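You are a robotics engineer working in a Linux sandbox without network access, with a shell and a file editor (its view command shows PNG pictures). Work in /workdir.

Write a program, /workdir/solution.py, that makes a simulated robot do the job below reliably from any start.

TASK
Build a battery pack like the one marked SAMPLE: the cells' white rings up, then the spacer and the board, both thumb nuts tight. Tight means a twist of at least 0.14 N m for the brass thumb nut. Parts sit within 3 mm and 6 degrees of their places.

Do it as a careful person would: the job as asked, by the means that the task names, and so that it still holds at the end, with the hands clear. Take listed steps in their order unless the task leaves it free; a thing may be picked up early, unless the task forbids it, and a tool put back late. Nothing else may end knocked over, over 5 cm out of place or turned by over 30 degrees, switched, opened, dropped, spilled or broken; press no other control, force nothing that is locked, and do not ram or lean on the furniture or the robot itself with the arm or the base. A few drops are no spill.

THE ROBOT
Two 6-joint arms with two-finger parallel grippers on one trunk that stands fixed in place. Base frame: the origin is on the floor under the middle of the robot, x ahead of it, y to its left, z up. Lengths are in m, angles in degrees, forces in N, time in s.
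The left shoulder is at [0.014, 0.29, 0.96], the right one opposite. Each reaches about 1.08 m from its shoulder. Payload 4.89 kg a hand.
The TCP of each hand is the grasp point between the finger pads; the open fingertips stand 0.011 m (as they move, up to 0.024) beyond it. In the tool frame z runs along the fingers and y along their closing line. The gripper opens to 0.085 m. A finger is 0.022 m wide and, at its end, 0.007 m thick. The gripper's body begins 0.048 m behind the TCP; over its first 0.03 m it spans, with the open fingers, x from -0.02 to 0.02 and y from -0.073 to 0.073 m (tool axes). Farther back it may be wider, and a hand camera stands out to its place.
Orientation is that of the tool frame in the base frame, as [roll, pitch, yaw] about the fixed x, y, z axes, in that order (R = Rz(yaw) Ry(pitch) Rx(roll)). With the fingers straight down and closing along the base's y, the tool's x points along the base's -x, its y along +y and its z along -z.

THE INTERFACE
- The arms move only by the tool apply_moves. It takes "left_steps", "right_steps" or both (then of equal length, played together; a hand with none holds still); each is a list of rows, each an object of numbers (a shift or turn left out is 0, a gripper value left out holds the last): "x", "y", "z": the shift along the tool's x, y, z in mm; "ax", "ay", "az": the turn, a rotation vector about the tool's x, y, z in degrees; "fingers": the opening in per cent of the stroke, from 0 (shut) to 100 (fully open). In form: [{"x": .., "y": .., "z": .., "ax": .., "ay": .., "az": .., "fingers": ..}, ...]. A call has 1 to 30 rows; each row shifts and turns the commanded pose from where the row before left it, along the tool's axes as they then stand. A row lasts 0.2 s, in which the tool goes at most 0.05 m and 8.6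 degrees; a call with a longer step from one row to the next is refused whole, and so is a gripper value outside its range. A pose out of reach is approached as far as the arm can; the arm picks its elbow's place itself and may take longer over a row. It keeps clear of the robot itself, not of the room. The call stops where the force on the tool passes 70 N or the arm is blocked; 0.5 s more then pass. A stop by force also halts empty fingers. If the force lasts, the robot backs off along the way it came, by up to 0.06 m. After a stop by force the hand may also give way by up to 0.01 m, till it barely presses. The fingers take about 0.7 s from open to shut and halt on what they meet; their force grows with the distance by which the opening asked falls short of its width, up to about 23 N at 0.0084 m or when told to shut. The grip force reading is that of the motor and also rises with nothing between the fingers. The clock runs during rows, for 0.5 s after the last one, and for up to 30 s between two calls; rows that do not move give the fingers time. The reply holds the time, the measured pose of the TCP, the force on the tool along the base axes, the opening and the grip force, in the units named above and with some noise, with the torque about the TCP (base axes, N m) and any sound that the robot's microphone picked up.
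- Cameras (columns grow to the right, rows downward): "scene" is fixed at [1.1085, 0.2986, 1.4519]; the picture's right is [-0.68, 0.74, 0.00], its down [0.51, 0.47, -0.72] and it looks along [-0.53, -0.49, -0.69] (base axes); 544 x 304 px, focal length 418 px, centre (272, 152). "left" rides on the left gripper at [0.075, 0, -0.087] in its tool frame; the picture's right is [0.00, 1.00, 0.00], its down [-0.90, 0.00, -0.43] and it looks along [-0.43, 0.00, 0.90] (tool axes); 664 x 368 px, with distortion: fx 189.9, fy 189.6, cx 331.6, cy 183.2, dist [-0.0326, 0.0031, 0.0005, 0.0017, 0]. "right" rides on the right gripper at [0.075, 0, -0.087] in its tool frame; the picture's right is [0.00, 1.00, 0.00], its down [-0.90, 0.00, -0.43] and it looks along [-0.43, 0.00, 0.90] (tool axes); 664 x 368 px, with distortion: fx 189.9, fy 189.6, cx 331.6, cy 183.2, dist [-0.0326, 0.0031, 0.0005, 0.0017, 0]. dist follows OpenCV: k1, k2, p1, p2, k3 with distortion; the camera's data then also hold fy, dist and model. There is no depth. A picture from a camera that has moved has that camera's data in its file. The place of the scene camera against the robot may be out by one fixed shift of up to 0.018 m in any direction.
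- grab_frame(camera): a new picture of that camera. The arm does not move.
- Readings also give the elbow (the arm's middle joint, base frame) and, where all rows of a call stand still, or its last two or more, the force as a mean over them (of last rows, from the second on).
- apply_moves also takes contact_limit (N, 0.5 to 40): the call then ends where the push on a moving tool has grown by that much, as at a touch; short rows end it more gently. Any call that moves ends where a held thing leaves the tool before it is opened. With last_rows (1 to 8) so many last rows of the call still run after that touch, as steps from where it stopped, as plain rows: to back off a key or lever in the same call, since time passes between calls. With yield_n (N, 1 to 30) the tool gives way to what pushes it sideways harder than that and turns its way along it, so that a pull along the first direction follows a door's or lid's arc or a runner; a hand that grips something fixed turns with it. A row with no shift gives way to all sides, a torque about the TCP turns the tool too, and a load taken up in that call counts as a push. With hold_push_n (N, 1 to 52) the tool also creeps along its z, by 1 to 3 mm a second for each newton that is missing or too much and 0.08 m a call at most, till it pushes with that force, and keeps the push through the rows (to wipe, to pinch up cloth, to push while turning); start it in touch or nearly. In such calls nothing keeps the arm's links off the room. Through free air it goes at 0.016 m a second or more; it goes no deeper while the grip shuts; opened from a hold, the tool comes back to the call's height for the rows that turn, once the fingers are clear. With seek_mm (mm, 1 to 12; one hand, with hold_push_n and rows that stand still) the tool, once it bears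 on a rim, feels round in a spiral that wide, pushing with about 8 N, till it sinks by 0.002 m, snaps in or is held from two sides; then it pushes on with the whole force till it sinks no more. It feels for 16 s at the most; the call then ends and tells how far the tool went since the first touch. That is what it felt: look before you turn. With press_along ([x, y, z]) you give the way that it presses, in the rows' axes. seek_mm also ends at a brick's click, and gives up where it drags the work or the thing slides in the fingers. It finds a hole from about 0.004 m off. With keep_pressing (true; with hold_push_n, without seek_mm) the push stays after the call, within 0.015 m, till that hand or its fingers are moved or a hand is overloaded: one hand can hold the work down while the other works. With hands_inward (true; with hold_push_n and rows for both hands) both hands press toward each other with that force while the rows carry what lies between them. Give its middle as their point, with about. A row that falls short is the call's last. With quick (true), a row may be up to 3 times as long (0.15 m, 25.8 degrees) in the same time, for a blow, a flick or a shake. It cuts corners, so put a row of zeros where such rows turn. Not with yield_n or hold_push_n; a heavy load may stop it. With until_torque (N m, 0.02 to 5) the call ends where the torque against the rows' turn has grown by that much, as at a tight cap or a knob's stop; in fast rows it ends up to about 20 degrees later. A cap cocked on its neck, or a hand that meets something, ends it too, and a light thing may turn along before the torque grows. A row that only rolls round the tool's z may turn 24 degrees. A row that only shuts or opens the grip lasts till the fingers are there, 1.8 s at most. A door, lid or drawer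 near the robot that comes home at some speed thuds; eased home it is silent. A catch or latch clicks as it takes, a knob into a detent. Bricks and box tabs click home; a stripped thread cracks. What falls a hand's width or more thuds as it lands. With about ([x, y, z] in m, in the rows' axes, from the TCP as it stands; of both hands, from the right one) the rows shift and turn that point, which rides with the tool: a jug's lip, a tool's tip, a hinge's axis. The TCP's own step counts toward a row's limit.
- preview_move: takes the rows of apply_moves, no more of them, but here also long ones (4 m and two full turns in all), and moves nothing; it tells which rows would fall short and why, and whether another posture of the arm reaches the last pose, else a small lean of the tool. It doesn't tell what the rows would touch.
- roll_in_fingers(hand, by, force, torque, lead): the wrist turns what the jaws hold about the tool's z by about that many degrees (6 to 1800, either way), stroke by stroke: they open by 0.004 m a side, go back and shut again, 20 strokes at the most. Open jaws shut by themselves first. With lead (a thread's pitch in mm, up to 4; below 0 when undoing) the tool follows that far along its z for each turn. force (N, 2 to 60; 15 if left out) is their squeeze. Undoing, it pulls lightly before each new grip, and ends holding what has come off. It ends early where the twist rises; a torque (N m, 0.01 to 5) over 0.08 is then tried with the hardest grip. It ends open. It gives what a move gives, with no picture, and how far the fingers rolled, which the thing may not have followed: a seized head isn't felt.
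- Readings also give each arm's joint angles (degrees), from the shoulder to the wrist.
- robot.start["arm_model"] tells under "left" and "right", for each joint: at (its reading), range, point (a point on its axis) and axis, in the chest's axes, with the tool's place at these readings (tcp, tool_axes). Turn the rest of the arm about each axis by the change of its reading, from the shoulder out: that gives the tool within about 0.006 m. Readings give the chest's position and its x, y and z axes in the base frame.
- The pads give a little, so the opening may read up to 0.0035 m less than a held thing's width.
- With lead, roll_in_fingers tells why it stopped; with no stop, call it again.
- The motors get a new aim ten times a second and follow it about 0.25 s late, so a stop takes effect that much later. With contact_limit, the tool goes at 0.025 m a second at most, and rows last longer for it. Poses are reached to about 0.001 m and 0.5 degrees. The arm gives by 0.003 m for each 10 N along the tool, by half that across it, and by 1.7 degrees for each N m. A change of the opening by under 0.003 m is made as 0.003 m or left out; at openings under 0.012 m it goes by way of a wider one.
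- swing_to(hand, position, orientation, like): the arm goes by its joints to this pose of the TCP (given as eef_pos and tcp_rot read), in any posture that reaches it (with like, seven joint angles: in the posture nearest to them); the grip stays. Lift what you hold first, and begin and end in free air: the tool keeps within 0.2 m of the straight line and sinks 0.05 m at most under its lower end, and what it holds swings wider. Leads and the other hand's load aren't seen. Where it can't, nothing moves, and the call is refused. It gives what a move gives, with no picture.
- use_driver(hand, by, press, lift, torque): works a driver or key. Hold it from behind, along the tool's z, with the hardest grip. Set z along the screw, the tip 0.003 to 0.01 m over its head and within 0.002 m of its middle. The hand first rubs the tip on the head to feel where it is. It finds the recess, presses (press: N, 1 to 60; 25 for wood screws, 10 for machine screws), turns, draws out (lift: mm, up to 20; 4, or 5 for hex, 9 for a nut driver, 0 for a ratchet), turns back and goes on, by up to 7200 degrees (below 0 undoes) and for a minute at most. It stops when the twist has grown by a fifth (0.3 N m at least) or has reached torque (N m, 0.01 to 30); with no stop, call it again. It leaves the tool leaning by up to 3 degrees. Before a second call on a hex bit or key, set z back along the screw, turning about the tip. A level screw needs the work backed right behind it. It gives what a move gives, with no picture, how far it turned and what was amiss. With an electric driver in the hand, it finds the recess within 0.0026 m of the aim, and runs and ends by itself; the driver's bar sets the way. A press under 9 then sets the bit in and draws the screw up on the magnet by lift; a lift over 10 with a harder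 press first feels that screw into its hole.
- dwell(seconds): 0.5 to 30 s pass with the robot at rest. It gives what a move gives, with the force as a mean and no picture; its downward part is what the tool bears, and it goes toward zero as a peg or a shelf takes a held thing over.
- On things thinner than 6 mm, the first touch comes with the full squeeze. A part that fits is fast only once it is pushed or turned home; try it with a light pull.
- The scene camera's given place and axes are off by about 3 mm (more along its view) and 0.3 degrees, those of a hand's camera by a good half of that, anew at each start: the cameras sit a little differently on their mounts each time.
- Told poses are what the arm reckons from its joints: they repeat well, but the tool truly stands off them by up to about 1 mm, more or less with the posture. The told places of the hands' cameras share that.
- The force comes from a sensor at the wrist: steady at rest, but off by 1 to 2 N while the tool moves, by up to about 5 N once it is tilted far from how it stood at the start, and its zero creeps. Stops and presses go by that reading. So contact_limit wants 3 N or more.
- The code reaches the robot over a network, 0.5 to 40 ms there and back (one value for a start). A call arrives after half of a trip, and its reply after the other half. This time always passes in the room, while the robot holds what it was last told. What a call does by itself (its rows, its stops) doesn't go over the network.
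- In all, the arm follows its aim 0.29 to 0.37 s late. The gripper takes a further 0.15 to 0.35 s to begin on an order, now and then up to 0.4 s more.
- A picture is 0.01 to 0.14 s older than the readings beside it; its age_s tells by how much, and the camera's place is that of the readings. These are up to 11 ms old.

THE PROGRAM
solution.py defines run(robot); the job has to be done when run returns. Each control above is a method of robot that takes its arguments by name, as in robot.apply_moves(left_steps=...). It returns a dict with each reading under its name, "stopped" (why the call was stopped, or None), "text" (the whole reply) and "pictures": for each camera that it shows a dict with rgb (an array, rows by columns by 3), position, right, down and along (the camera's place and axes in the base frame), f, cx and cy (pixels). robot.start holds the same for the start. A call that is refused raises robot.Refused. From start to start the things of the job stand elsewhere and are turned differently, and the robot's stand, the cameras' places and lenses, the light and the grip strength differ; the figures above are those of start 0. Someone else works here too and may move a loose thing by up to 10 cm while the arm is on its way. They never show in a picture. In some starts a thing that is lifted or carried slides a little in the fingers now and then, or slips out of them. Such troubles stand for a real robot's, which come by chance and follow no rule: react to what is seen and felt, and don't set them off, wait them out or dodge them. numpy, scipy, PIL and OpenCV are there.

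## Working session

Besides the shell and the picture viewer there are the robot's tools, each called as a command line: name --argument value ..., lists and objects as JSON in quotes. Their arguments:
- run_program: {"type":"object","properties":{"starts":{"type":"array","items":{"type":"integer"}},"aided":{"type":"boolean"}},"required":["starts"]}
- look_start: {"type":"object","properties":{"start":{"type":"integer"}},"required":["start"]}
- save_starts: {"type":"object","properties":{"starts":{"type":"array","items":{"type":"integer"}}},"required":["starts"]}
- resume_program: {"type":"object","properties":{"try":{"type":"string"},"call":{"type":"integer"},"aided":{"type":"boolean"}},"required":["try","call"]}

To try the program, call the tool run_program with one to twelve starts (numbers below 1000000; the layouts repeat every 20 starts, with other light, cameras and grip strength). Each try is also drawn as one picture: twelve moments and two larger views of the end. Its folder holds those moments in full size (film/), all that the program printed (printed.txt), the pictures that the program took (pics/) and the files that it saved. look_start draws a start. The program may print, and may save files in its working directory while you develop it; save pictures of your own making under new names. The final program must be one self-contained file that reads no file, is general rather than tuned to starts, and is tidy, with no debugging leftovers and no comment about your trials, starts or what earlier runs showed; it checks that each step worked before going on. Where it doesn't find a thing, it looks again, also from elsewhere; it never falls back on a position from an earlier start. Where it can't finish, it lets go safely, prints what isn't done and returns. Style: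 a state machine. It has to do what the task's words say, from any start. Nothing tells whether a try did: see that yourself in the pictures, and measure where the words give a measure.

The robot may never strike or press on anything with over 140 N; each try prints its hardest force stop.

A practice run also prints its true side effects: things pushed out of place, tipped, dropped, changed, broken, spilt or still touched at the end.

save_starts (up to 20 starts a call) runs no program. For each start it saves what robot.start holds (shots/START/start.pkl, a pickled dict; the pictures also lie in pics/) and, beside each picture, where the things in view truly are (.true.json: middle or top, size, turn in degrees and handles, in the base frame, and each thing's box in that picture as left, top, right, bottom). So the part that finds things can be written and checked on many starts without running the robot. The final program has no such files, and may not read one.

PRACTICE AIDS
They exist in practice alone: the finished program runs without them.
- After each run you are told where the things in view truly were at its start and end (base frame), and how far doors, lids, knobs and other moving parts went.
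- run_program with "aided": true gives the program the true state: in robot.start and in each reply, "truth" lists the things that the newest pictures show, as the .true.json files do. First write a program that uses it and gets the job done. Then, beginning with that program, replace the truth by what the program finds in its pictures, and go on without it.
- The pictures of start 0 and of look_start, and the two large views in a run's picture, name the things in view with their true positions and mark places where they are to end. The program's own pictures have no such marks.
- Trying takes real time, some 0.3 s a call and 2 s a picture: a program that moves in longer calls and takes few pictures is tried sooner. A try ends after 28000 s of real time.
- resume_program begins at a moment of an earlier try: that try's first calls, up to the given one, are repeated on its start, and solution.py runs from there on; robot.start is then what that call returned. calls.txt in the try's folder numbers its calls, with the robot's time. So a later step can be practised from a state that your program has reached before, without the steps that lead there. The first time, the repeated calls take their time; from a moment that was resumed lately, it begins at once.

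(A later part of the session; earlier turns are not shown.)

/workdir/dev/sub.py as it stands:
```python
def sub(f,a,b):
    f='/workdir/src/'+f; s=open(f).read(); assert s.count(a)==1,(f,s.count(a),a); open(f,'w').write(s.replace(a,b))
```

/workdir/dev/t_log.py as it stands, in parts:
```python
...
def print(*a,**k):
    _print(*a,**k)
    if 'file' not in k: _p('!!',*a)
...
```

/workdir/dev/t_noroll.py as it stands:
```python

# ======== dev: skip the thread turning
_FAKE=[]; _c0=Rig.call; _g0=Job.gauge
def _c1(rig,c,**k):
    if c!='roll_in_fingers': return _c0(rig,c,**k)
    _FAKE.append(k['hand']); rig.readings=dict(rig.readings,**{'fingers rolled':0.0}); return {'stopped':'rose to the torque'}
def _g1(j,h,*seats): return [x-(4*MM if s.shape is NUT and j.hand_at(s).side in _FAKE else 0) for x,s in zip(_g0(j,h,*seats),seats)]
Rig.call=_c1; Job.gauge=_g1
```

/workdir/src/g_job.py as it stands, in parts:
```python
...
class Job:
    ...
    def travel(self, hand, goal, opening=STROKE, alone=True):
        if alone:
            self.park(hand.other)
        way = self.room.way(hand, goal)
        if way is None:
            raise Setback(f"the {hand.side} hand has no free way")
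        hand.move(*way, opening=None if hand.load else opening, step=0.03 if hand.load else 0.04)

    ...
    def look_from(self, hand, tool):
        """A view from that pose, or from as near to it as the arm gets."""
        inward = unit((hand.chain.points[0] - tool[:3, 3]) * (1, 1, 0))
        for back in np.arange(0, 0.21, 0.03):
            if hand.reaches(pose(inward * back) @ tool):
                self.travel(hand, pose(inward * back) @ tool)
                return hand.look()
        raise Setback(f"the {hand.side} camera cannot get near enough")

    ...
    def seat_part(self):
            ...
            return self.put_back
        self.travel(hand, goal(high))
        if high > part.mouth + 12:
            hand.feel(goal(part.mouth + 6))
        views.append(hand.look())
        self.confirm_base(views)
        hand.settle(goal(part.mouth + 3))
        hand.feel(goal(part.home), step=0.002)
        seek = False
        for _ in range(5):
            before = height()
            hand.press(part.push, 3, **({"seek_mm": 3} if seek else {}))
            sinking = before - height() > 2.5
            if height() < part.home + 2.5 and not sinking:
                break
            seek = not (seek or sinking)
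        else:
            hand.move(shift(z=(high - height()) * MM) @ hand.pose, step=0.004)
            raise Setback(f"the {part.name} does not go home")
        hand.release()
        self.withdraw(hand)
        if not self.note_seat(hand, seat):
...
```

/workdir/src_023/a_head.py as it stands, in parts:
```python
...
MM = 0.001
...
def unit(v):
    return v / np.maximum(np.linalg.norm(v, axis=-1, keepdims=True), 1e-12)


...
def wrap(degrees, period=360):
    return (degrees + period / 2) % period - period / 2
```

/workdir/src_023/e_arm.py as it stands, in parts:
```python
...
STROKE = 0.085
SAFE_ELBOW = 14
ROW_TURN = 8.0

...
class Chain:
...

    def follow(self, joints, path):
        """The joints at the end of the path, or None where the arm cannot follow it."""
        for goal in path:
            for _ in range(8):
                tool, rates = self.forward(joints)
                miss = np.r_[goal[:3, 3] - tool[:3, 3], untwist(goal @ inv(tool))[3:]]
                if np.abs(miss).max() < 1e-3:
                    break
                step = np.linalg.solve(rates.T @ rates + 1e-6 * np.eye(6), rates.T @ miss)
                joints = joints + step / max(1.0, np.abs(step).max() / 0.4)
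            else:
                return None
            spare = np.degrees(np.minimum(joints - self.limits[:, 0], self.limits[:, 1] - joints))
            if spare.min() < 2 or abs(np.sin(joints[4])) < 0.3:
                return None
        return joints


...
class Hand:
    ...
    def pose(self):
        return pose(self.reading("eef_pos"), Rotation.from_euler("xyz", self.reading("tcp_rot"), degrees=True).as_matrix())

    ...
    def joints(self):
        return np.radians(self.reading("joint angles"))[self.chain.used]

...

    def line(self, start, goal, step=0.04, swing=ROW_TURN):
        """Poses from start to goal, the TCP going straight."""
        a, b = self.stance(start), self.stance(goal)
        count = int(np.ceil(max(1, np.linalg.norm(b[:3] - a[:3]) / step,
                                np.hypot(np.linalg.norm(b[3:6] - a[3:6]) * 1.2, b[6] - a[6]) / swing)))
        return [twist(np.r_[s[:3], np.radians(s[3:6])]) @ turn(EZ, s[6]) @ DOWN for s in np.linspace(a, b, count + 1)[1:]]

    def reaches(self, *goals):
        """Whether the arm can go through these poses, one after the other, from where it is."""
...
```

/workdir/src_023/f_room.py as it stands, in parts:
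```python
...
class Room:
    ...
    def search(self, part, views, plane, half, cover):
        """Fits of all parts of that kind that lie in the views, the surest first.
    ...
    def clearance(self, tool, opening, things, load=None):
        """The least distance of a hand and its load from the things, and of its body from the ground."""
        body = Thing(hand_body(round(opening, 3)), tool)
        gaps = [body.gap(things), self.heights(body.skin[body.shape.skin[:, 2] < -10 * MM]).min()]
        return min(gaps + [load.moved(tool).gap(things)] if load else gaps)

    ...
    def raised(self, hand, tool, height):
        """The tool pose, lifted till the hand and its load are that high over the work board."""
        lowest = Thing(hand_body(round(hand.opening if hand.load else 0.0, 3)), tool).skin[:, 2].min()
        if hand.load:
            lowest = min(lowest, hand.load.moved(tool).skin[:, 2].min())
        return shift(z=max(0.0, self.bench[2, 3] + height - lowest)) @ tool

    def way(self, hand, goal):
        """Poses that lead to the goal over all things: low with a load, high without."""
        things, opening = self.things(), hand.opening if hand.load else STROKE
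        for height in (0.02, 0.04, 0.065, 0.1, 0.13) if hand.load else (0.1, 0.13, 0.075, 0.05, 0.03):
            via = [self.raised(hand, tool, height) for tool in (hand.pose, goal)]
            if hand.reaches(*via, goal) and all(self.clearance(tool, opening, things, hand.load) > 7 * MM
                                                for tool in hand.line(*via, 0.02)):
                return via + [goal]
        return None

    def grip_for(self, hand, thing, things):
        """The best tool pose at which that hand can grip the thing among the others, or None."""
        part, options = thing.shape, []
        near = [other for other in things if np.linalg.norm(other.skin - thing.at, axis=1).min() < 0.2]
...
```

```bash
cd /workdir; python3 - <<'P'
exec(open('dev/sub.py').read())
sub('e_arm.py','''    def follow(self, joints, path):
        """The joints at the end of the path, or None where the arm cannot follow it."""
        for goal in path:
''','''    def spare(self, joints):
        """How far (degrees) the joints are from their limits and the wrist from being too straight."""
        bend = abs(wrap(np.degrees(joints[4]), 180))
        return min(np.degrees(np.minimum(joints - self.limits[:, 0], self.limits[:, 1] - joints)).min(), bend - SAFE_WRIST)

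    def follow(self, joints, path):
        """The joints at the end of the path, or None where the arm cannot follow it."""
        least = min(2.0, self.spare(joints) - 0.5)
        for goal in path:
''')
sub('e_arm.py','''            spare = np.degrees(np.minimum(joints - self.limits[:, 0], self.limits[:, 1] - joints))
            if spare.min() < 2 or abs(np.sin(joints[4])) < 0.3:
''','''            if self.spare(joints) < least:
''')
sub('e_arm.py','SAFE_ELBOW = 14\n','SAFE_ELBOW, SAFE_WRIST = 14, 15.5\n')
sub('e_arm.py','''    def line(self, start, goal,''','''    def drawn_in(self, tool, distance):
        """The tool pose, shifted level towards the shoulder."""
        return pose(unit((self.chain.points[0] - tool[:3, 3]) * (1, 1, 0)) * distance) @ tool

    def line(self, start, goal,''')
sub('g_job.py','''        inward = unit((hand.chain.points[0] - tool[:3, 3]) * (1, 1, 0))
        for back in np.arange(0, 0.21, 0.03):
            if hand.reaches(pose(inward * back) @ tool):
                self.travel(hand, pose(inward * back) @ tool)
''','''        for back in np.arange(0, 0.21, 0.03):
            if hand.reaches(hand.drawn_in(tool, back)):
                self.travel(hand, hand.drawn_in(tool, back))
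''')
sub('f_room.py','''        """Poses that lead to the goal over all things: low with a load, high without."""
        things, opening = self.things(), hand.opening if hand.load else STROKE
        for height in (0.02, 0.04, 0.065, 0.1, 0.13) if hand.load else (0.1, 0.13, 0.075, 0.05, 0.03):
            via = [self.raised(hand, tool, height) for tool in (hand.pose, goal)]
            if hand.reaches(*via, goal) and all(self.clearance(tool, opening, things, hand.load) > 7 * MM
                                                for tool in hand.line(*via, 0.02)):
                return via + [goal]
''','''        """Poses that lead to the goal over all things: low with a load, high without.

        The hand rises and sinks straight, or on a slant where the arm is too stretched for that."""
        things, opening = self.things(), hand.opening if hand.load else STROKE
        heights = (0.02, 0.04, 0.065, 0.1, 0.13) if hand.load else (0.1, 0.13, 0.075, 0.05, 0.03)
        for back, height in itertools.product((0.0, 0.03, 0.06), heights):
            via = [self.raised(hand, hand.drawn_in(tool, back), height) for tool in (hand.pose, goal)]
            legs = [via] + ([(hand.pose, via[0]), (goal, via[1])] if back else [])
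            if hand.reaches(*via, goal) and all(self.clearance(tool, opening, things, hand.load) > 7 * MM
                                                for leg in legs for tool in hand.line(*leg, 0.02)):
                return via + [goal]
''')
P
dev/lg.sh 024_start213 36 | cut -c1-190; grep -A8 '^!!' runs/024_start213/log.txt | cut -c1-190
```

```text
  look #53 right
  look #54 right
  search spacer views [53, 54] [([524, -70, 756], 0.92)]
  examine spacer [525.1, -70.1, 752.5] rpy [23.6, 0.1, 105.8] moved [0.7, 2.4, -2.8] best [(0.89, 24)]
  feel right left [-0.1, 0.2, -0.7, 0.0, 0.2, 0.0] F [-0.3, 0.5, -0.1] 
  feel right left [-0.8, -0.4, 0.8, -0.3, -0.1, 0.0] F [-0.2, 0.6, 0.3] 
  take right spacer w=0.0304 held [-11.1, 0.0, 18.7] rpy [-156.1, 0.1, -0.0] tool [521.7, -59.5, 771.2] rpy [179.7, 0.2, 105.8]
    inhand share 0.87/142
  look #55 right spacer held [-11.9, -1.6, 19.1] rpy [-156.1, -0.3, -0.1] d [-0.8, 1.3, -1.0, 0.1, 0.4, -0.1]
== put_back t=456.8 cpu=27 call=282
    inhand share 0.95/156
  look #56 right spacer held [-12.0, -1.7, 19.3] rpy [-156.1, -0.4, 0.0] d [-0.1, 0.0, -0.2, -0.1, -0.0, -0.1]
  feel right left [0.9, 1.1, -3.3, -0.4, -0.1, 0.2] F [-0.8, 0.6, 0.2] STOP
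== fetch_part t=467.3 cpu=27 call=288
  look #57 right
  look #58 right
  search spacer views [57, 58] [([513, 34, 749], 0.97)]
  examine spacer [512.6, 34.0, 747.0] rpy [-0.9, 0.4, 91.7] moved [-1.1, 0.5, -5.1] best [(0.91, 1)]
  feel right left [-0.2, 0.1, -0.3, 0.0, -0.0, -0.4] F [-0.5, 1.1, 0.3] 
  feel right left [0.3, 0.0, -1.2, -0.0, -0.0, 0.1] F [0.3, 0.9, 0.1] 
  take right spacer w=0.03 held [-0.3, 0.0, 25.5] rpy [180.0, -0.0, 180.0] tool [512.6, 33.9, 772.5] rpy [180.0, -0.4, -88.4]
    inhand share 1.00/201
  look #59 right spacer held [-0.4, -0.2, 25.1] rpy [-180.0, 0.8, 179.9] d [0.1, -0.2, 0.3, 0.0, -0.8, 0.1]
== seat_part t=491.8 cpu=29 call=302
    inhand share 0.93/177
  look #60 right spacer held [-0.6, -0.2, 25.5] rpy [180.0, 0.5, 180.0] d [0.1, 0.1, -0.4, -0.0, 0.2, -0.0]
  base True [652.2, 53.9, 744.6] rpy [-0.0, 0.0, 91.5] d [-0.1, -0.2, -1.2, -0.0, -0.0, -0.0] share 0.99/145
    inhand share 0.88/167
  look #61 right spacer held [-0.2, -0.3, 24.8] rpy [180.0, 0.1, -180.0] d [-0.4, -0.1, 0.7, -0.0, 0.5, -0.1]
  base True [652.4, 54.0, 744.2] rpy [0.0, -0.0, 91.5] d [0.1, -0.2, -0.4, 0.0, -0.0, -0.0] share 0.99/144
  feel right left [-0.1, 0.1, -3.4, 0.1, 0.2, 0.4] F [-0.8, 0.6, 1.2] STOP
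  press (10, 3) {} moved [-0.1, -0.2, -0.0, 0.0, -0.0, -0.1] F [-2.7, -0.5, 10.4] None
  press (10, 3) {'seek_mm': 3} moved [4.2, 4.8, 0.4, 0.4, -0.3, 1.0] F [3.6, -9.1, 8.5] None
  press (10, 3) {} moved [-0.5, 0.2, 0.1, 0.0, 0.0, 0.0] F [2.3, -6.3, 11.1] None
  press (10, 3) {'seek_mm': 3} moved [3.8, -0.2, 0.2, -0.2, -0.2, -0.2] F [0.1, 1.5, 1.1] stopped in row 15 (right hand): it sank and bears again, or is held from two sides; the commanded po
  press (10, 3) {} moved [-0.1, -0.1, 0.0, 0.1, 0.0, 0.0] F [-1.6, -0.2, 7.8] None
!! Setback in seat_part: the spacer does not go home
!! Setback in seat_part: the spacer does not go home
== recover t=533.8 cpu=30 call=320
== survey t=535.5 cpu=30 call=322
  look #62 left
    inhand share 0.96/182
  look #63 right spacer held [-0.4, -0.1, 24.6] rpy [-179.8, -0.2, 180.0] d [0.2, 0.2, 0.2, 0.2, 0.3, 0.1]
  search sample views [62, 63] [([652, 270, 748], 0.97)]
  base True [648.5, 48.1, 747.3] rpy [-0.0, 0.0, 90.2] d [-5.8, 4.1, 3.1, -0.0, 0.0, -1.2] share 0.99/290
  search board views [62, 63] [([589, -122, 758], 0.99)]
```

```bash
cd /workdir; python3 - <<'P'
import re,glob,numpy as np
for d in sorted(glob.glob('runs/02[124]_start*')):
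    L=open(d+'/log.txt').read()
    z=[float(m.group(1)) for m in re.finditer(r'base True \[\S+, \S+, (\S+)\]',L)]
    if z: print(d[5:],len(z),'first',z[:3],'med',np.median(z),'min',min(z),'max',max(z))
P
grep -E '^==|base True|cal |feel|press|gauge' runs/024_start213/log.txt | grep -vE 'feel left|feel right left.*\] $' | cut -c1-130 | sed -n 1,75p
```

```text
021_start14 38 first [748.0, 747.7, 748.1] med 747.1 min 746.5 max 749.2
021_start6 40 first [743.9, 743.6, 747.5] med 747.1500000000001 min 743.6 max 748.1
021_start7 53 first [745.6, 743.9, 747.2] med 747.1 min 743.9 max 748.4
021_start9 39 first [748.4, 747.8, 748.4] med 748.0 min 745.0 max 749.7
022_start12 46 first [748.6, 747.8, 747.2] med 747.2 min 745.6 max 748.6
022_start3 54 first [746.1, 745.2, 747.2] med 747.1 min 745.2 max 749.8
022_start7 46 first [744.1, 744.3, 747.9] med 746.3 min 744.1 max 748.3
022_start8 51 first [748.0, 747.1, 747.6] med 747.3 min 746.3 max 749.1
024_start200 34 first [745.1, 746.3, 748.2] med 747.55 min 745.0 max 749.2
024_start201 34 first [744.7, 744.3, 748.2] med 747.05 min 744.3 max 748.6
024_start202 35 first [747.1, 747.2, 747.4] med 746.5 min 745.6 max 747.7
024_start204 23 first [747.0, 746.4, 748.1] med 747.4 min 746.4 max 748.8
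024_start205 34 first [748.4, 748.3, 748.3] med 747.55 min 746.2 max 749.0
024_start209 33 first [748.8, 748.2, 748.6] med 748.0 min 746.6 max 749.2
024_start210 34 first [746.4, 746.3, 747.8] med 747.6 min 746.3 max 749.2
024_start213 18 first [744.3, 744.5, 746.1] med 745.5 min 744.2 max 747.3
024_start216 34 first [746.4, 747.0, 747.8] med 746.9 min 746.4 max 748.2
024_start218 34 first [745.8, 744.8, 747.3] med 747.1 min 744.8 max 748.3
024_start219 21 first [744.5, 744.5, 747.3] med 746.8 min 744.5 max 747.8
== find_work_board t=0.0 cpu=0 call=0
== survey t=0.0 cpu=2 call=0
== calibrate t=12.6 cpu=13 call=8
  cal [650.6, 269.7, 749.0] rpy [1.5, 0.0, 91.6] 0.97 [2.1, 0.6, -0.2, -0.2, 0.1, 0.0]
  cal [587.9, -122.4, 756.6] rpy [0.9, 0.0, 91.6] 0.98 [-0.3, 0.6, 2.1, -0.1, 0.2, 0.0]
== choose_site t=63.8 cpu=14 call=34
  base True [701.8, 58.2, 744.3] rpy [3.8, -4.0, 136.8] d [-0.6, -3.3, -3.6, 0.2, -0.5, 0.0] share 0.99/536
  base True [701.5, 58.1, 744.5] rpy [4.1, -4.1, 136.9] d [0.2, 0.3, 0.2, 0.3, -0.1, 0.1] share 0.99/532
== set_base t=92.2 cpu=16 call=56
  feel right left [-0.2, 0.1, -3.3, 0.3, 0.4, -0.0] F [-0.2, 1.0, 0.5] STOP
  base True [651.6, 56.6, 746.1] rpy [0.0, -0.0, 91.6] d [0.0, 0.4, 0.4, -0.3, 0.4, -0.1] share 1.00/547
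== fetch_part t=109.4 cpu=17 call=68
== pass_cell t=137.8 cpu=17 call=88
== seat_part t=159.1 cpu=18 call=100
  base True [651.9, 56.2, 745.2] rpy [0.0, 0.0, 91.7] d [-0.5, -0.3, -0.9, -0.0, 0.0, 0.1] share 0.99/266
  base True [651.9, 56.2, 745.5] rpy [0.0, 0.0, 91.7] d [0.0, -0.0, 0.3, 0.0, 0.0, 0.0] share 0.99/466
  press (10, 3) {} moved [-0.3, -0.7, 0.7, -0.1, 0.1, -0.0] F [-1.4, -0.2, 10.2] None
  base True [652.0, 55.3, 745.6] rpy [0.0, 0.0, 91.6] d [-0.8, -0.1, 0.1, 0.0, -0.0, -0.1] share 1.00/230
  gauge ['cell'] [0.8] shares [(0.93, 75)]
== fetch_part t=189.2 cpu=19 call=120
== pass_cell t=212.7 cpu=19 call=136
== seat_part t=233.3 cpu=20 call=148
  base True [651.8, 55.4, 745.2] rpy [0.0, -0.0, 91.5] d [0.0, 0.2, -0.4, -0.0, -0.0, -0.0] share 0.99/237
  base True [651.7, 55.1, 746.0] rpy [0.0, 0.0, 91.6] d [-0.2, 0.1, 0.8, 0.0, 0.0, 0.0] share 1.00/404
  feel right left [-0.5, -0.2, -8.3, 0.1, -0.6, -0.1] F [-0.1, 1.6, -0.5] STOP
  press (10, 3) {} moved [0.6, -0.1, 11.4, -0.1, 0.3, 0.0] F [-0.9, 1.5, 8.1] None
  press (10, 3) {} moved [0.0, -0.1, -0.0, 0.0, 0.0, 0.0] F [-1.3, 1.8, 10.0] None
  base True [651.6, 53.8, 745.9] rpy [0.0, 0.0, 91.4] d [-1.3, 0.1, -0.1, 0.0, -0.0, -0.2] share 0.99/206
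  gauge ['cell'] [0.2] shares [(0.91, 73)]
== fetch_part t=262.9 cpu=21 call=165
== pass_cell t=291.3 cpu=22 call=185
== seat_part t=311.9 cpu=22 call=197
  base True [651.5, 53.9, 744.8] rpy [-0.0, 0.0, 91.5] d [0.1, 0.1, -1.1, -0.0, -0.0, 0.1] share 0.98/201
  base True [651.2, 53.7, 746.3] rpy [0.0, 0.0, 91.6] d [-0.2, 0.3, 1.5, 0.0, 0.0, 0.0] share 0.98/316
  press (10, 3) {} moved [-0.2, -0.2, 0.1, 0.1, 0.0, -0.0] F [0.1, -1.3, 10.5] None
  base True [651.5, 54.0, 746.0] rpy [0.0, 0.0, 91.5] d [0.3, -0.4, -0.3, 0.0, -0.0, -0.0] share 1.00/184
  gauge ['cell'] [0.3] shares [(0.93, 74)]
== fetch_part t=341.7 cpu=23 call=217
== pass_cell t=369.1 cpu=24 call=237
== seat_part t=390.1 cpu=24 call=249
  base True [651.6, 54.0, 744.6] rpy [0.0, -0.0, 91.4] d [0.0, -0.0, -1.3, -0.0, -0.0, -0.2] share 0.98/140
  base True [651.4, 54.0, 745.5] rpy [0.0, -0.0, 91.5] d [-0.0, 0.2, 0.9, 0.0, -0.0, 0.1] share 1.00/223
  feel right left [0.5, -0.3, -2.6, -0.2, 0.3, 0.3] F [0.1, -0.2, 0.5] STOP
  press (10, 3) {} moved [-0.2, -0.2, 0.1, -0.0, 0.1, 0.0] F [-2.0, -1.1, 8.4] None
  press (10, 3) {'seek_mm': 3} moved [-2.4, -0.2, 0.9, -0.0, 0.4, 1.0] F [-2.8, -4.6, 9.0] None
  base True [652.0, 54.0, 745.8] rpy [0.0, 0.0, 91.5] d [0.0, -0.6, 0.3, -0.0, 0.0, -0.0] share 1.00/159
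  gauge ['cell'] [0.4] shares [(0.91, 74)]
== fetch_part t=435.4 cpu=25 call=268
== put_back t=456.8 cpu=27 call=282
  feel right left [0.9, 1.1, -3.3, -0.4, -0.1, 0.2] F [-0.8, 0.6, 0.2] STOP
== fetch_part t=467.3 cpu=27 call=288
== seat_part t=491.8 cpu=29 call=302
  base True [652.2, 53.9, 744.6] rpy [-0.0, 0.0, 91.5] d [-0.1, -0.2, -1.2, -0.0, -0.0, -0.0] share 0.99/145
  base True [652.4, 54.0, 744.2] rpy [0.0, -0.0, 91.5] d [0.1, -0.2, -0.4, 0.0, -0.0, -0.0] share 0.99/144
  feel right left [-0.1, 0.1, -3.4, 0.1, 0.2, 0.4] F [-0.8, 0.6, 1.2] STOP
  press (10, 3) {} moved [-0.1, -0.2, -0.0, 0.0, -0.0, -0.1] F [-2.7, -0.5, 10.4] None
  press (10, 3) {'seek_mm': 3} moved [4.2, 4.8, 0.4, 0.4, -0.3, 1.0] F [3.6, -9.1, 8.5] None
  press (10, 3) {} moved [-0.5, 0.2, 0.1, 0.0, 0.0, 0.0] F [2.3, -6.3, 11.1] None
  press (10, 3) {'seek_mm': 3} moved [3.8, -0.2, 0.2, -0.2, -0.2, -0.2] F [0.1, 1.5, 1.1] stopped in row 15 (right hand): it sank 
  press (10, 3) {} moved [-0.1, -0.1, 0.0, 0.1, 0.0, 0.0] F [-1.6, -0.2, 7.8] None
== recover t=533.8 cpu=30 call=320
== survey t=535.5 cpu=30 call=322
  base True [648.5, 48.1, 747.3] rpy [-0.0, 0.0, 90.2] d [-5.8, 4.1, 3.1, -0.0, 0.0, -1.2] share 0.99/290
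```

```bash
cd /workdir; cat > dev/homes.py <<'P'
import re,glob,sys,numpy as np,collections
R=collections.defaultdict(list)
for d in sorted(glob.glob(f'/workdir/runs/{sys.argv[1]}_start*')):
    for blk in open(d+'/log.txt').read().split('== ')[1:]:
        if not blk.startswith('seat_part') or 'press' not in blk: continue
        m=re.search(r'look #\d+ (\w+).*? (\w+) held',blk); f=re.findall(r'feel \w+ left (\[.*?\])',blk)[-1]; f=eval(f)
        mv=[eval(x) for x in re.findall(r'moved (\[.*?\])',blk)]
        R[m.group(2)+' '+m.group(1)].append((round(-(f[2]+sum(x[2] for x in mv)),1),len(mv),round(-f[2],1),d[14:]))
for k,v in R.items():
    h=np.array([x[0] for x in v]); print(k,len(v),'mean',h.mean().round(1),'sd',h.std().round(1),'range',h.min(),h.max(),'multi',[x for x in v if x[1]>1])
P
python3 dev/homes.py '02[124]'
```

```text
cell right 76 mean 0.5 sd 1.1 range -3.1 2.4 multi [(1.7, 2, 13.0, '021_start14'), (1.3, 2, 12.3, '021_start14'), (2.0, 2, 12.5, '021_start6'), (-2.9, 2, 0.5, '021_start6'), (-0.5, 2, 10.7, '021_start7'), (2.1, 5, 15.0, '021_start7'), (2.4, 3, 14.6, '022_start12'), (2.3, 2, 3.0, '022_start7'), (0.9, 2, 2.7, '022_start8'), (-3.1, 2, 8.3, '024_start213'), (1.6, 2, 2.6, '024_start213')]
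spacer right 19 mean 1.1 sd 0.8 range -0.1 2.7 multi [(0.9, 2, 35.9, '021_start7'), (2.0, 4, 3.7, '022_start12'), (2.7, 5, 3.4, '024_start213')]
board right 19 mean 0.7 sd 0.9 range -0.3 3.4 multi [(3.4, 5, 3.3, '022_start8')]
nut right 16 mean -0.7 sd 0.5 range -1.4 0.4 multi [(0.4, 2, 5.4, '022_start7')]
nut left 16 mean -0.5 sd 1.8 range -7.2 0.6 multi [(-0.0, 2, 4.7, '021_start6'), (-7.2, 2, 0.3, '021_start7'), (-0.0, 2, 5.2, '022_start7'), (0.6, 2, 3.8, '024_start200'), (0.6, 3, 6.9, '024_start202'), (0.3, 2, 5.0, '024_start205')]
```

```bash
cd /workdir; python3 - <<'P'
exec(open('dev/sub.py').read())
sub('g_job.py','''        seek = False
        for _ in range(5):
''','''        seek, home = False, min(part.home + 4.5, (part.home + part.mouth) / 2)
        for _ in range(5):
''')
sub('g_job.py','''            if height() < part.home + 2.5 and not sinking:''','''            if height() < home and not sinking:''')
P
dev/build.sh '[a-g]' dev/t_log.py dev/t_noroll.py
```

```text
built 1819
```

run_program --starts '[215,213,219,204,203,206,207,208,211,212,214,217]' --aided true

```text
start 215: the program ran to its end; ended at 738 s after 465 calls; force stops 0; side effects: none; picture: runs/026_start215/film.png
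truly, at the start (base frame, m): pack base middle [0.671, -0.084, 0.79], turned 73.0 degrees; pack cell middle [0.678, 0.173, 0.761], turned 89.0 degrees; pack cell middle [0.678, 0.123, 0.761], turned 89.0 degrees; pack cell middle [0.677, 0.073, 0.761], turned 89.0 degrees; pack cell middle [0.677, 0.023, 0.761], turned 89.0 degrees; cell spacer middle [0.644, -0.278, 0.769], turned -91.0 degrees; protection board middle [0.709, -0.279, 0.762], turned -91.0 degrees; brass thumb nut middle [0.657, 0.25, 0.746], turned 40.0 degrees; brass thumb nut middle [0.558, -0.303, 0.746], turned 31.0 degrees; sample battery pack middle [0.788, 0.11, 0.79], turned -91.0 degrees; pack work board middle [0.711, -0.089, 0.749], turned -91.0 degrees; blue work t-shirt middle [0.951, -0.577, 0.784], its own corners (two of the hem, then the upper outer ends) [[0.942, -0.483, 0.743], [0.97, -0.588, 0.742], [0.821, -0.496, 0.752], [1.01, -0.508, 0.741]], the middle of its top edge [0.918, -0.687, 0.745], 12% lying open
truly, at the end (base frame, m): pack base middle [0.74, -0.096, 0.79], turned 90.0 degrees; pack cell middle [0.74, -0.132, 0.786], turned -82.0 degrees; pack cell middle [0.74, -0.108, 0.786], turned -99.0 degrees; pack cell middle [0.74, -0.084, 0.786], turned -100.0 degrees; pack cell middle [0.741, -0.06, 0.786], turned -80.0 degrees; cell spacer middle [0.74, -0.096, 0.807], turned -91.0 degrees; protection board middle [0.741, -0.096, 0.823], turned -91.0 degrees; brass thumb nut middle [0.741, -0.034, 0.831], turned 55.0 degrees; brass thumb nut middle [0.74, -0.158, 0.831], turned 15.0 degrees; sample battery pack middle [0.788, 0.11, 0.79], turned -91.0 degrees; blue work t-shirt middle [0.951, -0.577, 0.784], its own corners (two of the hem, then the upper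 outer ends) [[0.942, -0.483, 0.743], [0.97, -0.588, 0.742], [0.821, -0.496, 0.752], [1.01, -0.508, 0.741]], the middle of its top edge [0.918, -0.687, 0.745], 12% lying open; pack work board middle [0.711, -0.089, 0.749], turned -91.0 degrees
The pack is built and both nuts are tight.

start 213: the program ran to its end; ended at 742 s after 486 calls; force stops 0; side effects: none; picture: runs/026_start213/film.png
truly, at the start (base frame, m): pack base middle [0.706, 0.059, 0.788], turned 137.0 degrees; pack cell middle [0.54, 0.328, 0.761], turned 92.0 degrees; pack cell middle [0.542, 0.278, 0.761], turned 92.0 degrees; pack cell middle [0.544, 0.228, 0.761], turned 92.0 degrees; pack cell middle [0.545, 0.178, 0.761], turned 92.0 degrees; cell spacer middle [0.53, -0.069, 0.764], turned 106.0 degrees; protection board middle [0.588, -0.122, 0.762], turned -88.0 degrees; brass thumb nut middle [0.564, 0.141, 0.754], turned -110.0 degrees; brass thumb nut middle [0.593, 0.075, 0.754], turned -11.0 degrees; pack work board middle [0.583, 0.068, 0.749], turned -88.0 degrees; sample battery pack middle [0.652, 0.27, 0.79], turned -88.0 degrees
truly, at the end (base frame, m): pack base middle [0.653, 0.055, 0.79], turned 92.0 degrees; pack cell middle [0.654, 0.019, 0.786], turned -82.0 degrees; pack cell middle [0.653, 0.043, 0.786], turned -97.0 degrees; pack cell middle [0.652, 0.067, 0.786], turned -97.0 degrees; pack cell middle [0.652, 0.091, 0.786], turned -81.0 degrees; cell spacer middle [0.653, 0.055, 0.807], turned 92.0 degrees; protection board middle [0.653, 0.055, 0.823], turned -88.0 degrees; brass thumb nut middle [0.651, 0.117, 0.831], turned -49.0 degrees; brass thumb nut middle [0.655, -0.006, 0.831], turned -26.0 degrees; sample battery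 pack middle [0.652, 0.27, 0.79], turned -88.0 degrees; blue work t-shirt middle [0.851, -0.427, 0.784], its own corners (two of the hem, then the upper outer ends) [[0.842, -0.333, 0.743], [0.87, -0.438, 0.742], [0.721, -0.346, 0.752], [0.91, -0.358, 0.741]], the middle of its top edge [0.818, -0.537, 0.745], 12% lying open; pack work board middle [0.583, 0.068, 0.749], turned -88.0 degrees
The pack is built and both nuts are tight.

start 219: the program ran to its end; ended at 1040 s after 603 calls; force stops 0; side effects: none; picture: runs/026_start219/film.png
truly, at the start (base frame, m): pack base middle [0.788, 0.055, 0.788], turned 9.0 degrees; pack cell middle [0.606, 0.324, 0.761], turned 95.0 degrees; pack cell middle [0.61, 0.275, 0.761], turned 95.0 degrees; pack cell middle [0.614, 0.225, 0.761], turned 95.0 degrees; pack cell middle [0.618, 0.175, 0.761], turned 95.0 degrees; cell spacer middle [0.748, -0.125, 0.759], turned -81.0 degrees; protection board middle [0.677, -0.123, 0.762], turned -85.0 degrees; brass thumb nut middle [0.547, 0.333, 0.754], turned -5.0 degrees; brass thumb nut middle [0.543, 0.054, 0.754], turned 108.0 degrees; sample battery pack middle [0.72, 0.272, 0.79], turned -85.0 degrees; pack work board middle [0.662, 0.067, 0.749], turned -85.0 degrees
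truly, at the end (base frame, m): pack base middle [0.691, 0.057, 0.79], turned 94.0 degrees; pack cell middle [0.694, 0.02, 0.786], turned -79.0 degrees; pack cell middle [0.692, 0.044, 0.786], turned -94.0 degrees; pack cell middle [0.69, 0.068, 0.786], turned -97.0 degrees; pack cell middle [0.688, 0.092, 0.786], turned -77.0 degrees; cell spacer middle [0.691, 0.056, 0.807], turned 94.0 degrees; protection board middle [0.691, 0.056, 0.823], turned -86.0 degrees; brass thumb nut middle [0.686, 0.118, 0.831], turned 14.0 degrees; brass thumb nut middle [0.695, -0.005, 0.831], turned 87.0 degrees; sample battery pack middle [0.72, 0.272, 0.79], turned -85.0 degrees; blue work t-shirt middle [0.901, -0.426, 0.784], its own corners (two of the hem, then the upper outer ends) [[0.893, -0.333, 0.743], [0.92, -0.437, 0.742], [0.771, -0.346, 0.752], [0.96, -0.357, 0.741]], the middle of its top edge [0.869, -0.536, 0.745], 12% lying open; pack work board middle [0.662, 0.067, 0.749], turned -85.0 degrees
Setback in seat_part: the spacer does not go home
Setback in seat_part: the spacer does not go home
Setback in seat_part: the spacer does not go home
The pack is built and both nuts are tight.

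start 204: the program ran to its end; ended at 858 s after 530 calls; force stops 0; side effects: none; picture: runs/026_start204/film.png
truly, at the start (base frame, m): pack base middle [0.782, -0.002, 0.788], turned 102.0 degrees; pack cell middle [0.618, 0.293, 0.761], turned 90.0 degrees; pack cell middle [0.618, 0.243, 0.761], turned 90.0 degrees; pack cell middle [0.618, 0.193, 0.761], turned 90.0 degrees; pack cell middle [0.618, 0.143, 0.761], turned 90.0 degrees; cell spacer middle [0.617, -0.009, 0.759], turned 33.0 degrees; protection board middle [0.653, -0.158, 0.762], turned -90.0 degrees; brass thumb nut middle [0.732, 0.122, 0.754], turned 153.0 degrees; brass thumb nut middle [0.511, 0.008, 0.746], turned 128.0 degrees; sample battery pack middle [0.728, 0.232, 0.79], turned -90.0 degrees; pack work board middle [0.653, 0.032, 0.749], turned -90.0 degrees
truly, at the end (base frame, m): pack base middle [0.736, 0.021, 0.79], turned -91.0 degrees; pack cell middle [0.736, -0.016, 0.786], turned -76.0 degrees; pack cell middle [0.736, 0.009, 0.786], turned -101.0 degrees; pack cell middle [0.737, 0.032, 0.786], turned -101.0 degrees; pack cell middle [0.737, 0.057, 0.786], turned -81.0 degrees; cell spacer middle [0.737, 0.021, 0.807], turned 89.0 degrees; protection board middle [0.737, 0.021, 0.823], turned -91.0 degrees; brass thumb nut middle [0.737, 0.083, 0.831], turned -112.0 degrees; brass thumb nut middle [0.735, -0.041, 0.831], turned 111.0 degrees; sample battery pack middle [0.728, 0.232, 0.79], turned -90.0 degrees; blue work t-shirt middle [0.901, -0.477, 0.784], its own corners (two of the hem, then the upper outer ends) [[0.892, -0.383, 0.743], [0.92, -0.488, 0.742], [0.771, -0.396, 0.752], [0.96, -0.408, 0.741]], the middle of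 its top edge [0.868, -0.587, 0.745], 12% lying open; pack work board middle [0.653, 0.032, 0.749], turned -90.0 degrees
Setback in set_base: the base met something on its way down
Setback in fetch_part: the nut is not where it was
Setback in fetch_part: no hand can get at the nut
Setback in fetch_part: the nut is not where it was
The pack is built and both nuts are tight.

start 203: the program ran to its end; ended at 949 s after 602 calls; force stops 0; side effects: none; picture: runs/026_start203/film.png
truly, at the start (base frame, m): pack base middle [0.879, -0.016, 0.788], turned 123.0 degrees; pack cell middle [0.718, 0.243, 0.761], turned 90.0 degrees; pack cell middle [0.718, 0.193, 0.761], turned 90.0 degrees; pack cell middle [0.718, 0.143, 0.761], turned 90.0 degrees; pack cell middle [0.718, 0.093, 0.761], turned 90.0 degrees; cell spacer middle [0.681, -0.238, 0.768], turned 75.0 degrees; protection board middle [0.753, -0.208, 0.762], turned -90.0 degrees; brass thumb nut middle [0.68, 0.317, 0.746], turned 34.0 degrees; brass thumb nut middle [0.617, 0.118, 0.746], turned 109.0 degrees; sample battery pack middle [0.828, 0.182, 0.79], turned -90.0 degrees; pack work board middle [0.753, -0.018, 0.749], turned -90.0 degrees
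truly, at the end (base frame, m): pack base middle [0.777, -0.025, 0.79], turned 89.0 degrees; pack cell middle [0.776, -0.061, 0.786], turned -83.0 degrees; pack cell middle [0.777, -0.038, 0.786], turned -96.0 degrees; pack cell middle [0.777, -0.013, 0.786], turned -98.0 degrees; pack cell middle [0.778, 0.011, 0.786], turned -84.0 degrees; cell spacer middle [0.777, -0.026, 0.807], turned 89.0 degrees; protection board middle [0.777, -0.026, 0.823], turned -91.0 degrees; brass thumb nut middle [0.778, 0.037, 0.831], turned 48.0 degrees; brass thumb nut middle [0.776, -0.087, 0.831], turned 91.0 degrees; sample battery pack middle [0.827, 0.182, 0.79], turned -90.0 degrees; blue work t-shirt middle [1.001, -0.527, 0.784], its own corners (two of the hem, then the upper outer ends) [[0.992, -0.433, 0.743], [1.02, -0.538, 0.742], [0.871, -0.446, 0.752], [1.06, -0.458, 0.741]], the middle of its top edge [0.968, -0.637, 0.745], 12% lying open; pack work board middle [0.751, -0.017, 0.749], turned -90.0 degrees
Setback in fetch_part: the left hand has missed the cell
Setback in fetch_part: the left hand has missed the cell
Setback in seat_part: the spacer has left the right hand
Setback in put_back: the nut has left the right hand
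The pack is built and both nuts are tight.

start 206: the program ran to its end; ended at 677 s after 472 calls; force stops 0; side effects: none; picture: runs/026_start206/film.png
truly, at the start (base frame, m): pack base middle [0.726, -0.077, 0.787], turned 167.0 degrees; pack cell middle [0.548, 0.18, 0.761], turned 89.0 degrees; pack cell middle [0.548, 0.13, 0.761], turned 90.0 degrees; pack cell middle [0.548, 0.08, 0.761], turned 90.0 degrees; pack cell middle [0.547, 0.03, 0.761], turned 89.0 degrees; cell spacer middle [0.692, -0.251, 0.759], turned 54.0 degrees; protection board middle [0.579, -0.271, 0.762], turned -91.0 degrees; brass thumb nut middle [0.526, 0.285, 0.746], turned 58.0 degrees; brass thumb nut middle [0.495, -0.136, 0.754], turned -12.0 degrees; sample battery pack middle [0.658, 0.118, 0.79], turned -91.0 degrees; pack work board middle [0.581, -0.081, 0.749], turned -91.0 degrees; blue work t-shirt middle [0.851, -0.576, 0.784], its own corners (two of the hem, then the upper outer ends) [[0.843, -0.483, 0.743], [0.87, -0.587, 0.742], [0.722, -0.496, 0.752], [0.91, -0.507, 0.741]], the middle of its top edge [0.819, -0.686, 0.745], 12% lying open
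truly, at the end (base frame, m): pack base middle [0.606, -0.094, 0.79], turned 90.0 degrees; pack cell middle [0.606, -0.13, 0.786], turned -82.0 degrees; pack cell middle [0.606, -0.106, 0.786], turned -98.0 degrees; pack cell middle [0.606, -0.082, 0.786], turned -102.0 degrees; pack cell middle [0.607, -0.058, 0.786], turned -83.0 degrees; cell spacer middle [0.607, -0.094, 0.807], turned 90.0 degrees; protection board middle [0.607, -0.094, 0.823], turned -91.0 degrees; brass thumb nut middle [0.607, -0.032, 0.831], turned 72.0 degrees; brass thumb nut middle [0.606, -0.156, 0.831], turned -29.0 degrees; sample battery pack middle [0.658, 0.118, 0.79], turned -91.0 degrees; blue work t-shirt middle [0.851, -0.576, 0.784], its own corners (two of the hem, then the upper outer ends) [[0.843, -0.483, 0.743], [0.87, -0.587, 0.742], [0.722, -0.496, 0.752], [0.91, -0.507, 0.741]], the middle of its top edge [0.819, -0.686, 0.745], 12% lying open; pack work board middle [0.581, -0.081, 0.749], turned -91.0 degrees
The pack is built and both nuts are tight.

start 207: the program ran to its end; ended at 748 s after 494 calls; force stops 0; side effects: none; picture: runs/026_start207/film.png
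truly, at the start (base frame, m): pack base middle [0.765, -0.137, 0.788], turned 1.0 degrees; pack cell middle [0.618, 0.143, 0.761], turned 90.0 degrees; pack cell middle [0.618, 0.093, 0.761], turned 90.0 degrees; pack cell middle [0.618, 0.043, 0.761], turned 90.0 degrees; pack cell middle [0.618, -0.007, 0.761], turned 90.0 degrees; cell spacer middle [0.724, -0.294, 0.759], turned -77.0 degrees; protection board middle [0.653, -0.308, 0.762], turned -90.0 degrees; brass thumb nut middle [0.691, 0.223, 0.746], turned -160.0 degrees; brass thumb nut middle [0.504, 0.011, 0.746], turned -17.0 degrees; sample battery pack middle [0.728, 0.082, 0.79], turned -90.0 degrees; pack work board middle [0.653, -0.118, 0.749], turned -90.0 degrees
truly, at the end (base frame, m): pack base middle [0.678, -0.127, 0.79], turned 90.0 degrees; pack cell middle [0.678, -0.163, 0.786], turned -81.0 degrees; pack cell middle [0.678, -0.139, 0.786], turned -101.0 degrees; pack cell middle [0.679, -0.115, 0.786], turned -100.0 degrees; pack cell middle [0.679, -0.091, 0.786], turned -83.0 degrees; cell spacer middle [0.679, -0.127, 0.807], turned -90.0 degrees; protection board middle [0.679, -0.127, 0.823], turned -90.0 degrees; brass thumb nut middle [0.678, -0.065, 0.831], turned -144.0 degrees; brass thumb nut middle [0.678, -0.189, 0.831], turned -37.0 degrees; sample battery pack middle [0.728, 0.082, 0.79], turned -90.0 degrees; blue work t-shirt middle [0.901, -0.627, 0.784], its own corners (two of the hem, then the upper outer ends) [[0.892, -0.533, 0.743], [0.92, -0.638, 0.742], [0.771, -0.546, 0.752], [0.96, -0.558, 0.741]], the middle of its top edge [0.868, -0.737, 0.745], 12% lying open; pack work board middle [0.653, -0.118, 0.749], turned -90.0 degrees
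Setback in set_base: the base has left the right hand
Setback in fetch_part: the fingers met something on their way to the spacer
The pack is built and both nuts are tight.

start 208: the program ran to its end; ended at 747 s after 479 calls; force stops 0; side effects: none; picture: runs/026_start208/film.png
truly, at the start (base frame, m): pack base middle [0.617, 0.022, 0.79], turned -70.0 degrees; pack cell middle [0.561, 0.289, 0.761], turned 95.0 degrees; pack cell middle [0.566, 0.239, 0.761], turned 96.0 degrees; pack cell middle [0.571, 0.189, 0.761], turned 96.0 degrees; pack cell middle [0.575, 0.139, 0.761], turned 95.0 degrees; cell spacer middle [0.708, -0.216, 0.759], turned 97.0 degrees; protection board middle [0.639, -0.157, 0.762], turned -85.0 degrees; brass thumb nut middle [0.521, 0.07, 0.754], turned -111.0 degrees; brass thumb nut middle [0.522, 0.016, 0.754], turned -95.0 degrees; sample battery pack middle [0.676, 0.238, 0.79], turned -85.0 degrees; pack work board middle [0.621, 0.032, 0.749], turned -85.0 degrees
truly, at the end (base frame, m): pack base middle [0.647, 0.029, 0.79], turned -85.0 degrees; pack cell middle [0.65, -0.006, 0.786], turned -76.0 degrees; pack cell middle [0.648, 0.017, 0.786], turned -93.0 degrees; pack cell middle [0.646, 0.042, 0.786], turned -93.0 degrees; pack cell middle [0.644, 0.065, 0.786], turned -79.0 degrees; cell spacer middle [0.647, 0.03, 0.807], turned 95.0 degrees; protection board middle [0.647, 0.03, 0.823], turned -85.0 degrees; brass thumb nut middle [0.641, 0.091, 0.831], turned -91.0 degrees; brass thumb nut middle [0.652, -0.032, 0.831], turned -105.0 degrees; sample battery pack middle [0.676, 0.238, 0.79], turned -85.0 degrees; blue work t-shirt middle [0.851, -0.477, 0.784], its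 own corners (two of the hem, then the upper outer ends) [[0.842, -0.383, 0.743], [0.87, -0.488, 0.742], [0.721, -0.396, 0.752], [0.91, -0.408, 0.741]], the middle of its top edge [0.818, -0.587, 0.745], 12% lying open
Setback in fetch_part: the fingers met something on their way to the spacer
The pack is built and both nuts are tight.

start 211: the program ran to its end; ended at 696 s after 458 calls; force stops 0; side effects: none; picture: runs/026_start211/film.png
truly, at the start (base frame, m): pack base middle [0.557, 0.013, 0.79], turned -69.0 degrees; pack cell middle [0.603, 0.287, 0.761], turned 98.0 degrees; pack cell middle [0.61, 0.237, 0.761], turned 98.0 degrees; pack cell middle [0.616, 0.188, 0.761], turned 98.0 degrees; pack cell middle [0.623, 0.138, 0.761], turned 98.0 degrees; cell spacer middle [0.789, -0.053, 0.759], turned -164.0 degrees; protection board middle [0.698, -0.155, 0.762], turned -82.0 degrees; brass thumb nut middle [0.622, 0.096, 0.754], turned 159.0 degrees; brass thumb nut middle [0.649, 0.031, 0.754], turned 118.0 degrees; sample battery pack middle [0.72, 0.241, 0.79], turned -82.0 degrees; pack work board middle [0.673, 0.033, 0.749], turned -82.0 degrees
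truly, at the end (base frame, m): pack base middle [0.711, 0.042, 0.79], turned -82.0 degrees; pack cell middle [0.716, 0.007, 0.786], turned -73.0 degrees; pack cell middle [0.713, 0.03, 0.786], turned -92.0 degrees; pack cell middle [0.709, 0.054, 0.786], turned -91.0 degrees; pack cell middle [0.706, 0.078, 0.786], turned -72.0 degrees; cell spacer middle [0.711, 0.042, 0.807], turned -82.0 degrees; protection board middle [0.711, 0.042, 0.823], turned -82.0 degrees; brass thumb nut middle [0.702, 0.104, 0.831], turned -176.0 degrees; brass thumb nut middle [0.72, -0.019, 0.831], turned 117.0 degrees; sample battery pack middle [0.72, 0.241, 0.79], turned -82.0 degrees; blue work t-shirt middle [0.901, -0.477, 0.784], its own corners (two of the hem, then the upper outer ends) [[0.892, -0.383, 0.743], [0.92, -0.488, 0.742], [0.771, -0.396, 0.752], [0.96, -0.408, 0.741]], the middle of its top edge [0.868, -0.587, 0.745], 12% lying open
The pack is built and both nuts are tight.

start 212: the program ran to its end; ended at 1259 s after 692 calls; force stops 0; side effects: none; picture: runs/026_start212/film.png
truly, at the start (base frame, m): pack base middle [0.499, -0.052, 0.79], turned 84.0 degrees; pack cell middle [0.568, 0.243, 0.761], turned 90.0 degrees; pack cell middle [0.568, 0.193, 0.761], turned 90.0 degrees; pack cell middle [0.568, 0.143, 0.761], turned 90.0 degrees; pack cell middle [0.568, 0.093, 0.761], turned 90.0 degrees; cell spacer middle [0.544, -0.278, 0.766], turned 101.0 degrees; protection board middle [0.603, -0.208, 0.762], turned -90.0 degrees; brass thumb nut middle [0.738, 0.003, 0.746], turned -64.0 degrees; brass thumb nut middle [0.455, -0.28, 0.746], turned -2.0 degrees; sample battery pack middle [0.678, 0.182, 0.79],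 turned -90.0 degrees; pack work board middle [0.603, -0.018, 0.749], turned -90.0 degrees
truly, at the end (base frame, m): pack base middle [0.625, -0.03, 0.79], turned 90.0 degrees; pack cell middle [0.626, -0.065, 0.786], turned -79.0 degrees; pack cell middle [0.626, -0.042, 0.786], turned -99.0 degrees; pack cell middle [0.625, -0.018, 0.786], turned -96.0 degrees; pack cell middle [0.626, 0.006, 0.786], turned -82.0 degrees; cell spacer middle [0.626, -0.029, 0.807], turned 90.0 degrees; protection board middle [0.626, -0.03, 0.823], turned -90.0 degrees; brass thumb nut middle [0.739, -0.012, 0.75], turned -7.0 degrees; brass thumb nut middle [0.625, -0.092, 0.831], turned -17.0 degrees; pack work board middle [0.603, -0.018, 0.749], turned -90.0 degrees; sample battery pack middle [0.678, 0.182, 0.79], turned -90.0 degrees; blue work t-shirt middle [0.851, -0.527, 0.784], its own corners (two of the hem, then the upper outer ends) [[0.842, -0.433, 0.743], [0.87, -0.538, 0.742], [0.721, -0.446, 0.752], [0.91, -0.458, 0.741]], the middle of its top edge [0.818, -0.637, 0.745], 12% lying open
Setback in fetch_part: the nut has left the left hand
Setback in fetch_part: the fingers met something on their way to the nut
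Setback in fetch_part: the fingers met something on their way to the nut
Setback in fetch_part: the fingers met something on their way to the nut
Setback in fetch_part: the fingers met something on their way to the nut
Setback in fetch_part: the fingers met something on their way to the nut
Setback in fetch_part: the fingers met something on their way to the nut
Setback in fetch_part: the fingers met something on their way to the nut
Setback in fetch_part: the fingers met something on their way to the nut
Setback in fetch_part: the fingers met something on their way to the nut
Not done. Still to be put in: nut. Nuts not tight: 2.

start 214: the program ran to its end; ended at 951 s after 606 calls; force stops 0; side effects: none; picture: runs/026_start214/film.png
truly, at the start (base frame, m): pack base middle [0.748, -0.018, 0.79], turned -90.0 degrees; pack cell middle [0.668, 0.243, 0.761], turned 90.0 degrees; pack cell middle [0.668, 0.193, 0.761], turned 90.0 degrees; pack cell middle [0.668, 0.143, 0.761], turned 90.0 degrees; pack cell middle [0.668, 0.093, 0.761], turned 90.0 degrees; cell spacer middle [0.628, -0.272, 0.767], turned -97.0 degrees; protection board middle [0.703, -0.208, 0.762], turned -90.0 degrees; brass thumb nut middle [0.651, 0.044, 0.754], turned -109.0 degrees; brass thumb nut middle [0.554, -0.034, 0.746], turned 135.0 degrees; sample battery pack middle [0.778, 0.182, 0.79], turned -90.0 degrees; pack work board middle [0.703, -0.018, 0.749], turned -90.0 degrees
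truly, at the end (base frame, m): pack base middle [0.749, -0.018, 0.79], turned -91.0 degrees; pack cell middle [0.749, -0.054, 0.786], turned -80.0 degrees; pack cell middle [0.749, -0.031, 0.786], turned -99.0 degrees; pack cell middle [0.75, -0.007, 0.786], turned -98.0 degrees; pack cell middle [0.75, 0.017, 0.786], turned -79.0 degrees; cell spacer middle [0.75, -0.018, 0.807], turned -91.0 degrees; protection board middle [0.75, -0.019, 0.823], turned -91.0 degrees; brass thumb nut middle [0.75, 0.043, 0.831], turned 33.0 degrees; brass thumb nut middle [0.749, -0.08, 0.831], turned 119.0 degrees; sample battery pack middle [0.778, 0.182, 0.79], turned -90.0 degrees; blue work t-shirt middle [0.951, -0.527, 0.784], its own corners (two of the hem, then the upper outer ends) [[0.942, -0.433, 0.743], [0.97, -0.538, 0.742], [0.821, -0.446, 0.752], [1.01, -0.458, 0.741]], the middle of its top edge [0.918, -0.637, 0.745], 12% lying open; pack work board middle [0.703, -0.018, 0.749], turned -90.0 degrees
Setback in seat_part: the nut has left the left hand
Setback in put_back: row 6 steps farther than a row can; nothing moved
Setback in put_back: the nut has left the left hand
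The pack is built and both nuts are tight.

start 217: the program ran to its end; ended at 786 s after 528 calls; force stops 0; side effects: none; picture: runs/026_start217/film.png
truly, at the start (base frame, m): pack base middle [0.834, -0.134, 0.789], turned -13.0 degrees; pack cell middle [0.713, 0.132, 0.761], turned 90.0 degrees; pack cell middle [0.714, 0.082, 0.761], turned 91.0 degrees; pack cell middle [0.714, 0.032, 0.761], turned 91.0 degrees; pack cell middle [0.714, -0.018, 0.761], turned 90.0 degrees; cell spacer middle [0.856, -0.248, 0.759], turned 14.0 degrees; protection board middle [0.752, -0.319, 0.762], turned -90.0 degrees; brass thumb nut middle [0.642, 0.031, 0.754], turned 124.0 degrees; brass thumb nut middle [0.651, -0.221, 0.754], turned 171.0 degrees; sample battery pack middle [0.824, 0.072, 0.79], turned -90.0 degrees; pack work board middle [0.751, -0.129, 0.749], turned -90.0 degrees
truly, at the end (base frame, m): pack base middle [0.701, -0.163, 0.79], turned 75.0 degrees; pack cell middle [0.692, -0.197, 0.786], turned -96.0 degrees; pack cell middle [0.698, -0.175, 0.786], turned -114.0 degrees; pack cell middle [0.704, -0.151, 0.786], turned -113.0 degrees; pack cell middle [0.71, -0.128, 0.786], turned -97.0 degrees; cell spacer middle [0.701, -0.163, 0.807], turned 75.0 degrees; protection board middle [0.701, -0.163, 0.823], turned -105.0 degrees; brass thumb nut middle [0.717, -0.103, 0.831], turned 128.0 degrees; brass thumb nut middle [0.685, -0.223, 0.831], turned -144.0 degrees; sample battery pack middle [0.824, 0.072, 0.79], turned -90.0 degrees; blue work t-shirt middle [1.001, -0.626, 0.784], its own corners (two of the hem, then the upper outer ends) [[0.993, -0.533, 0.743], [1.02, -0.637, 0.742], [0.872, -0.546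, 0.752], [1.06, -0.557, 0.741]], the middle of its top edge [0.969, -0.736, 0.745], 12% lying open; pack work board middle [0.751, -0.129, 0.749], turned -90.0 degrees
The pack is built and both nuts are tight.
```

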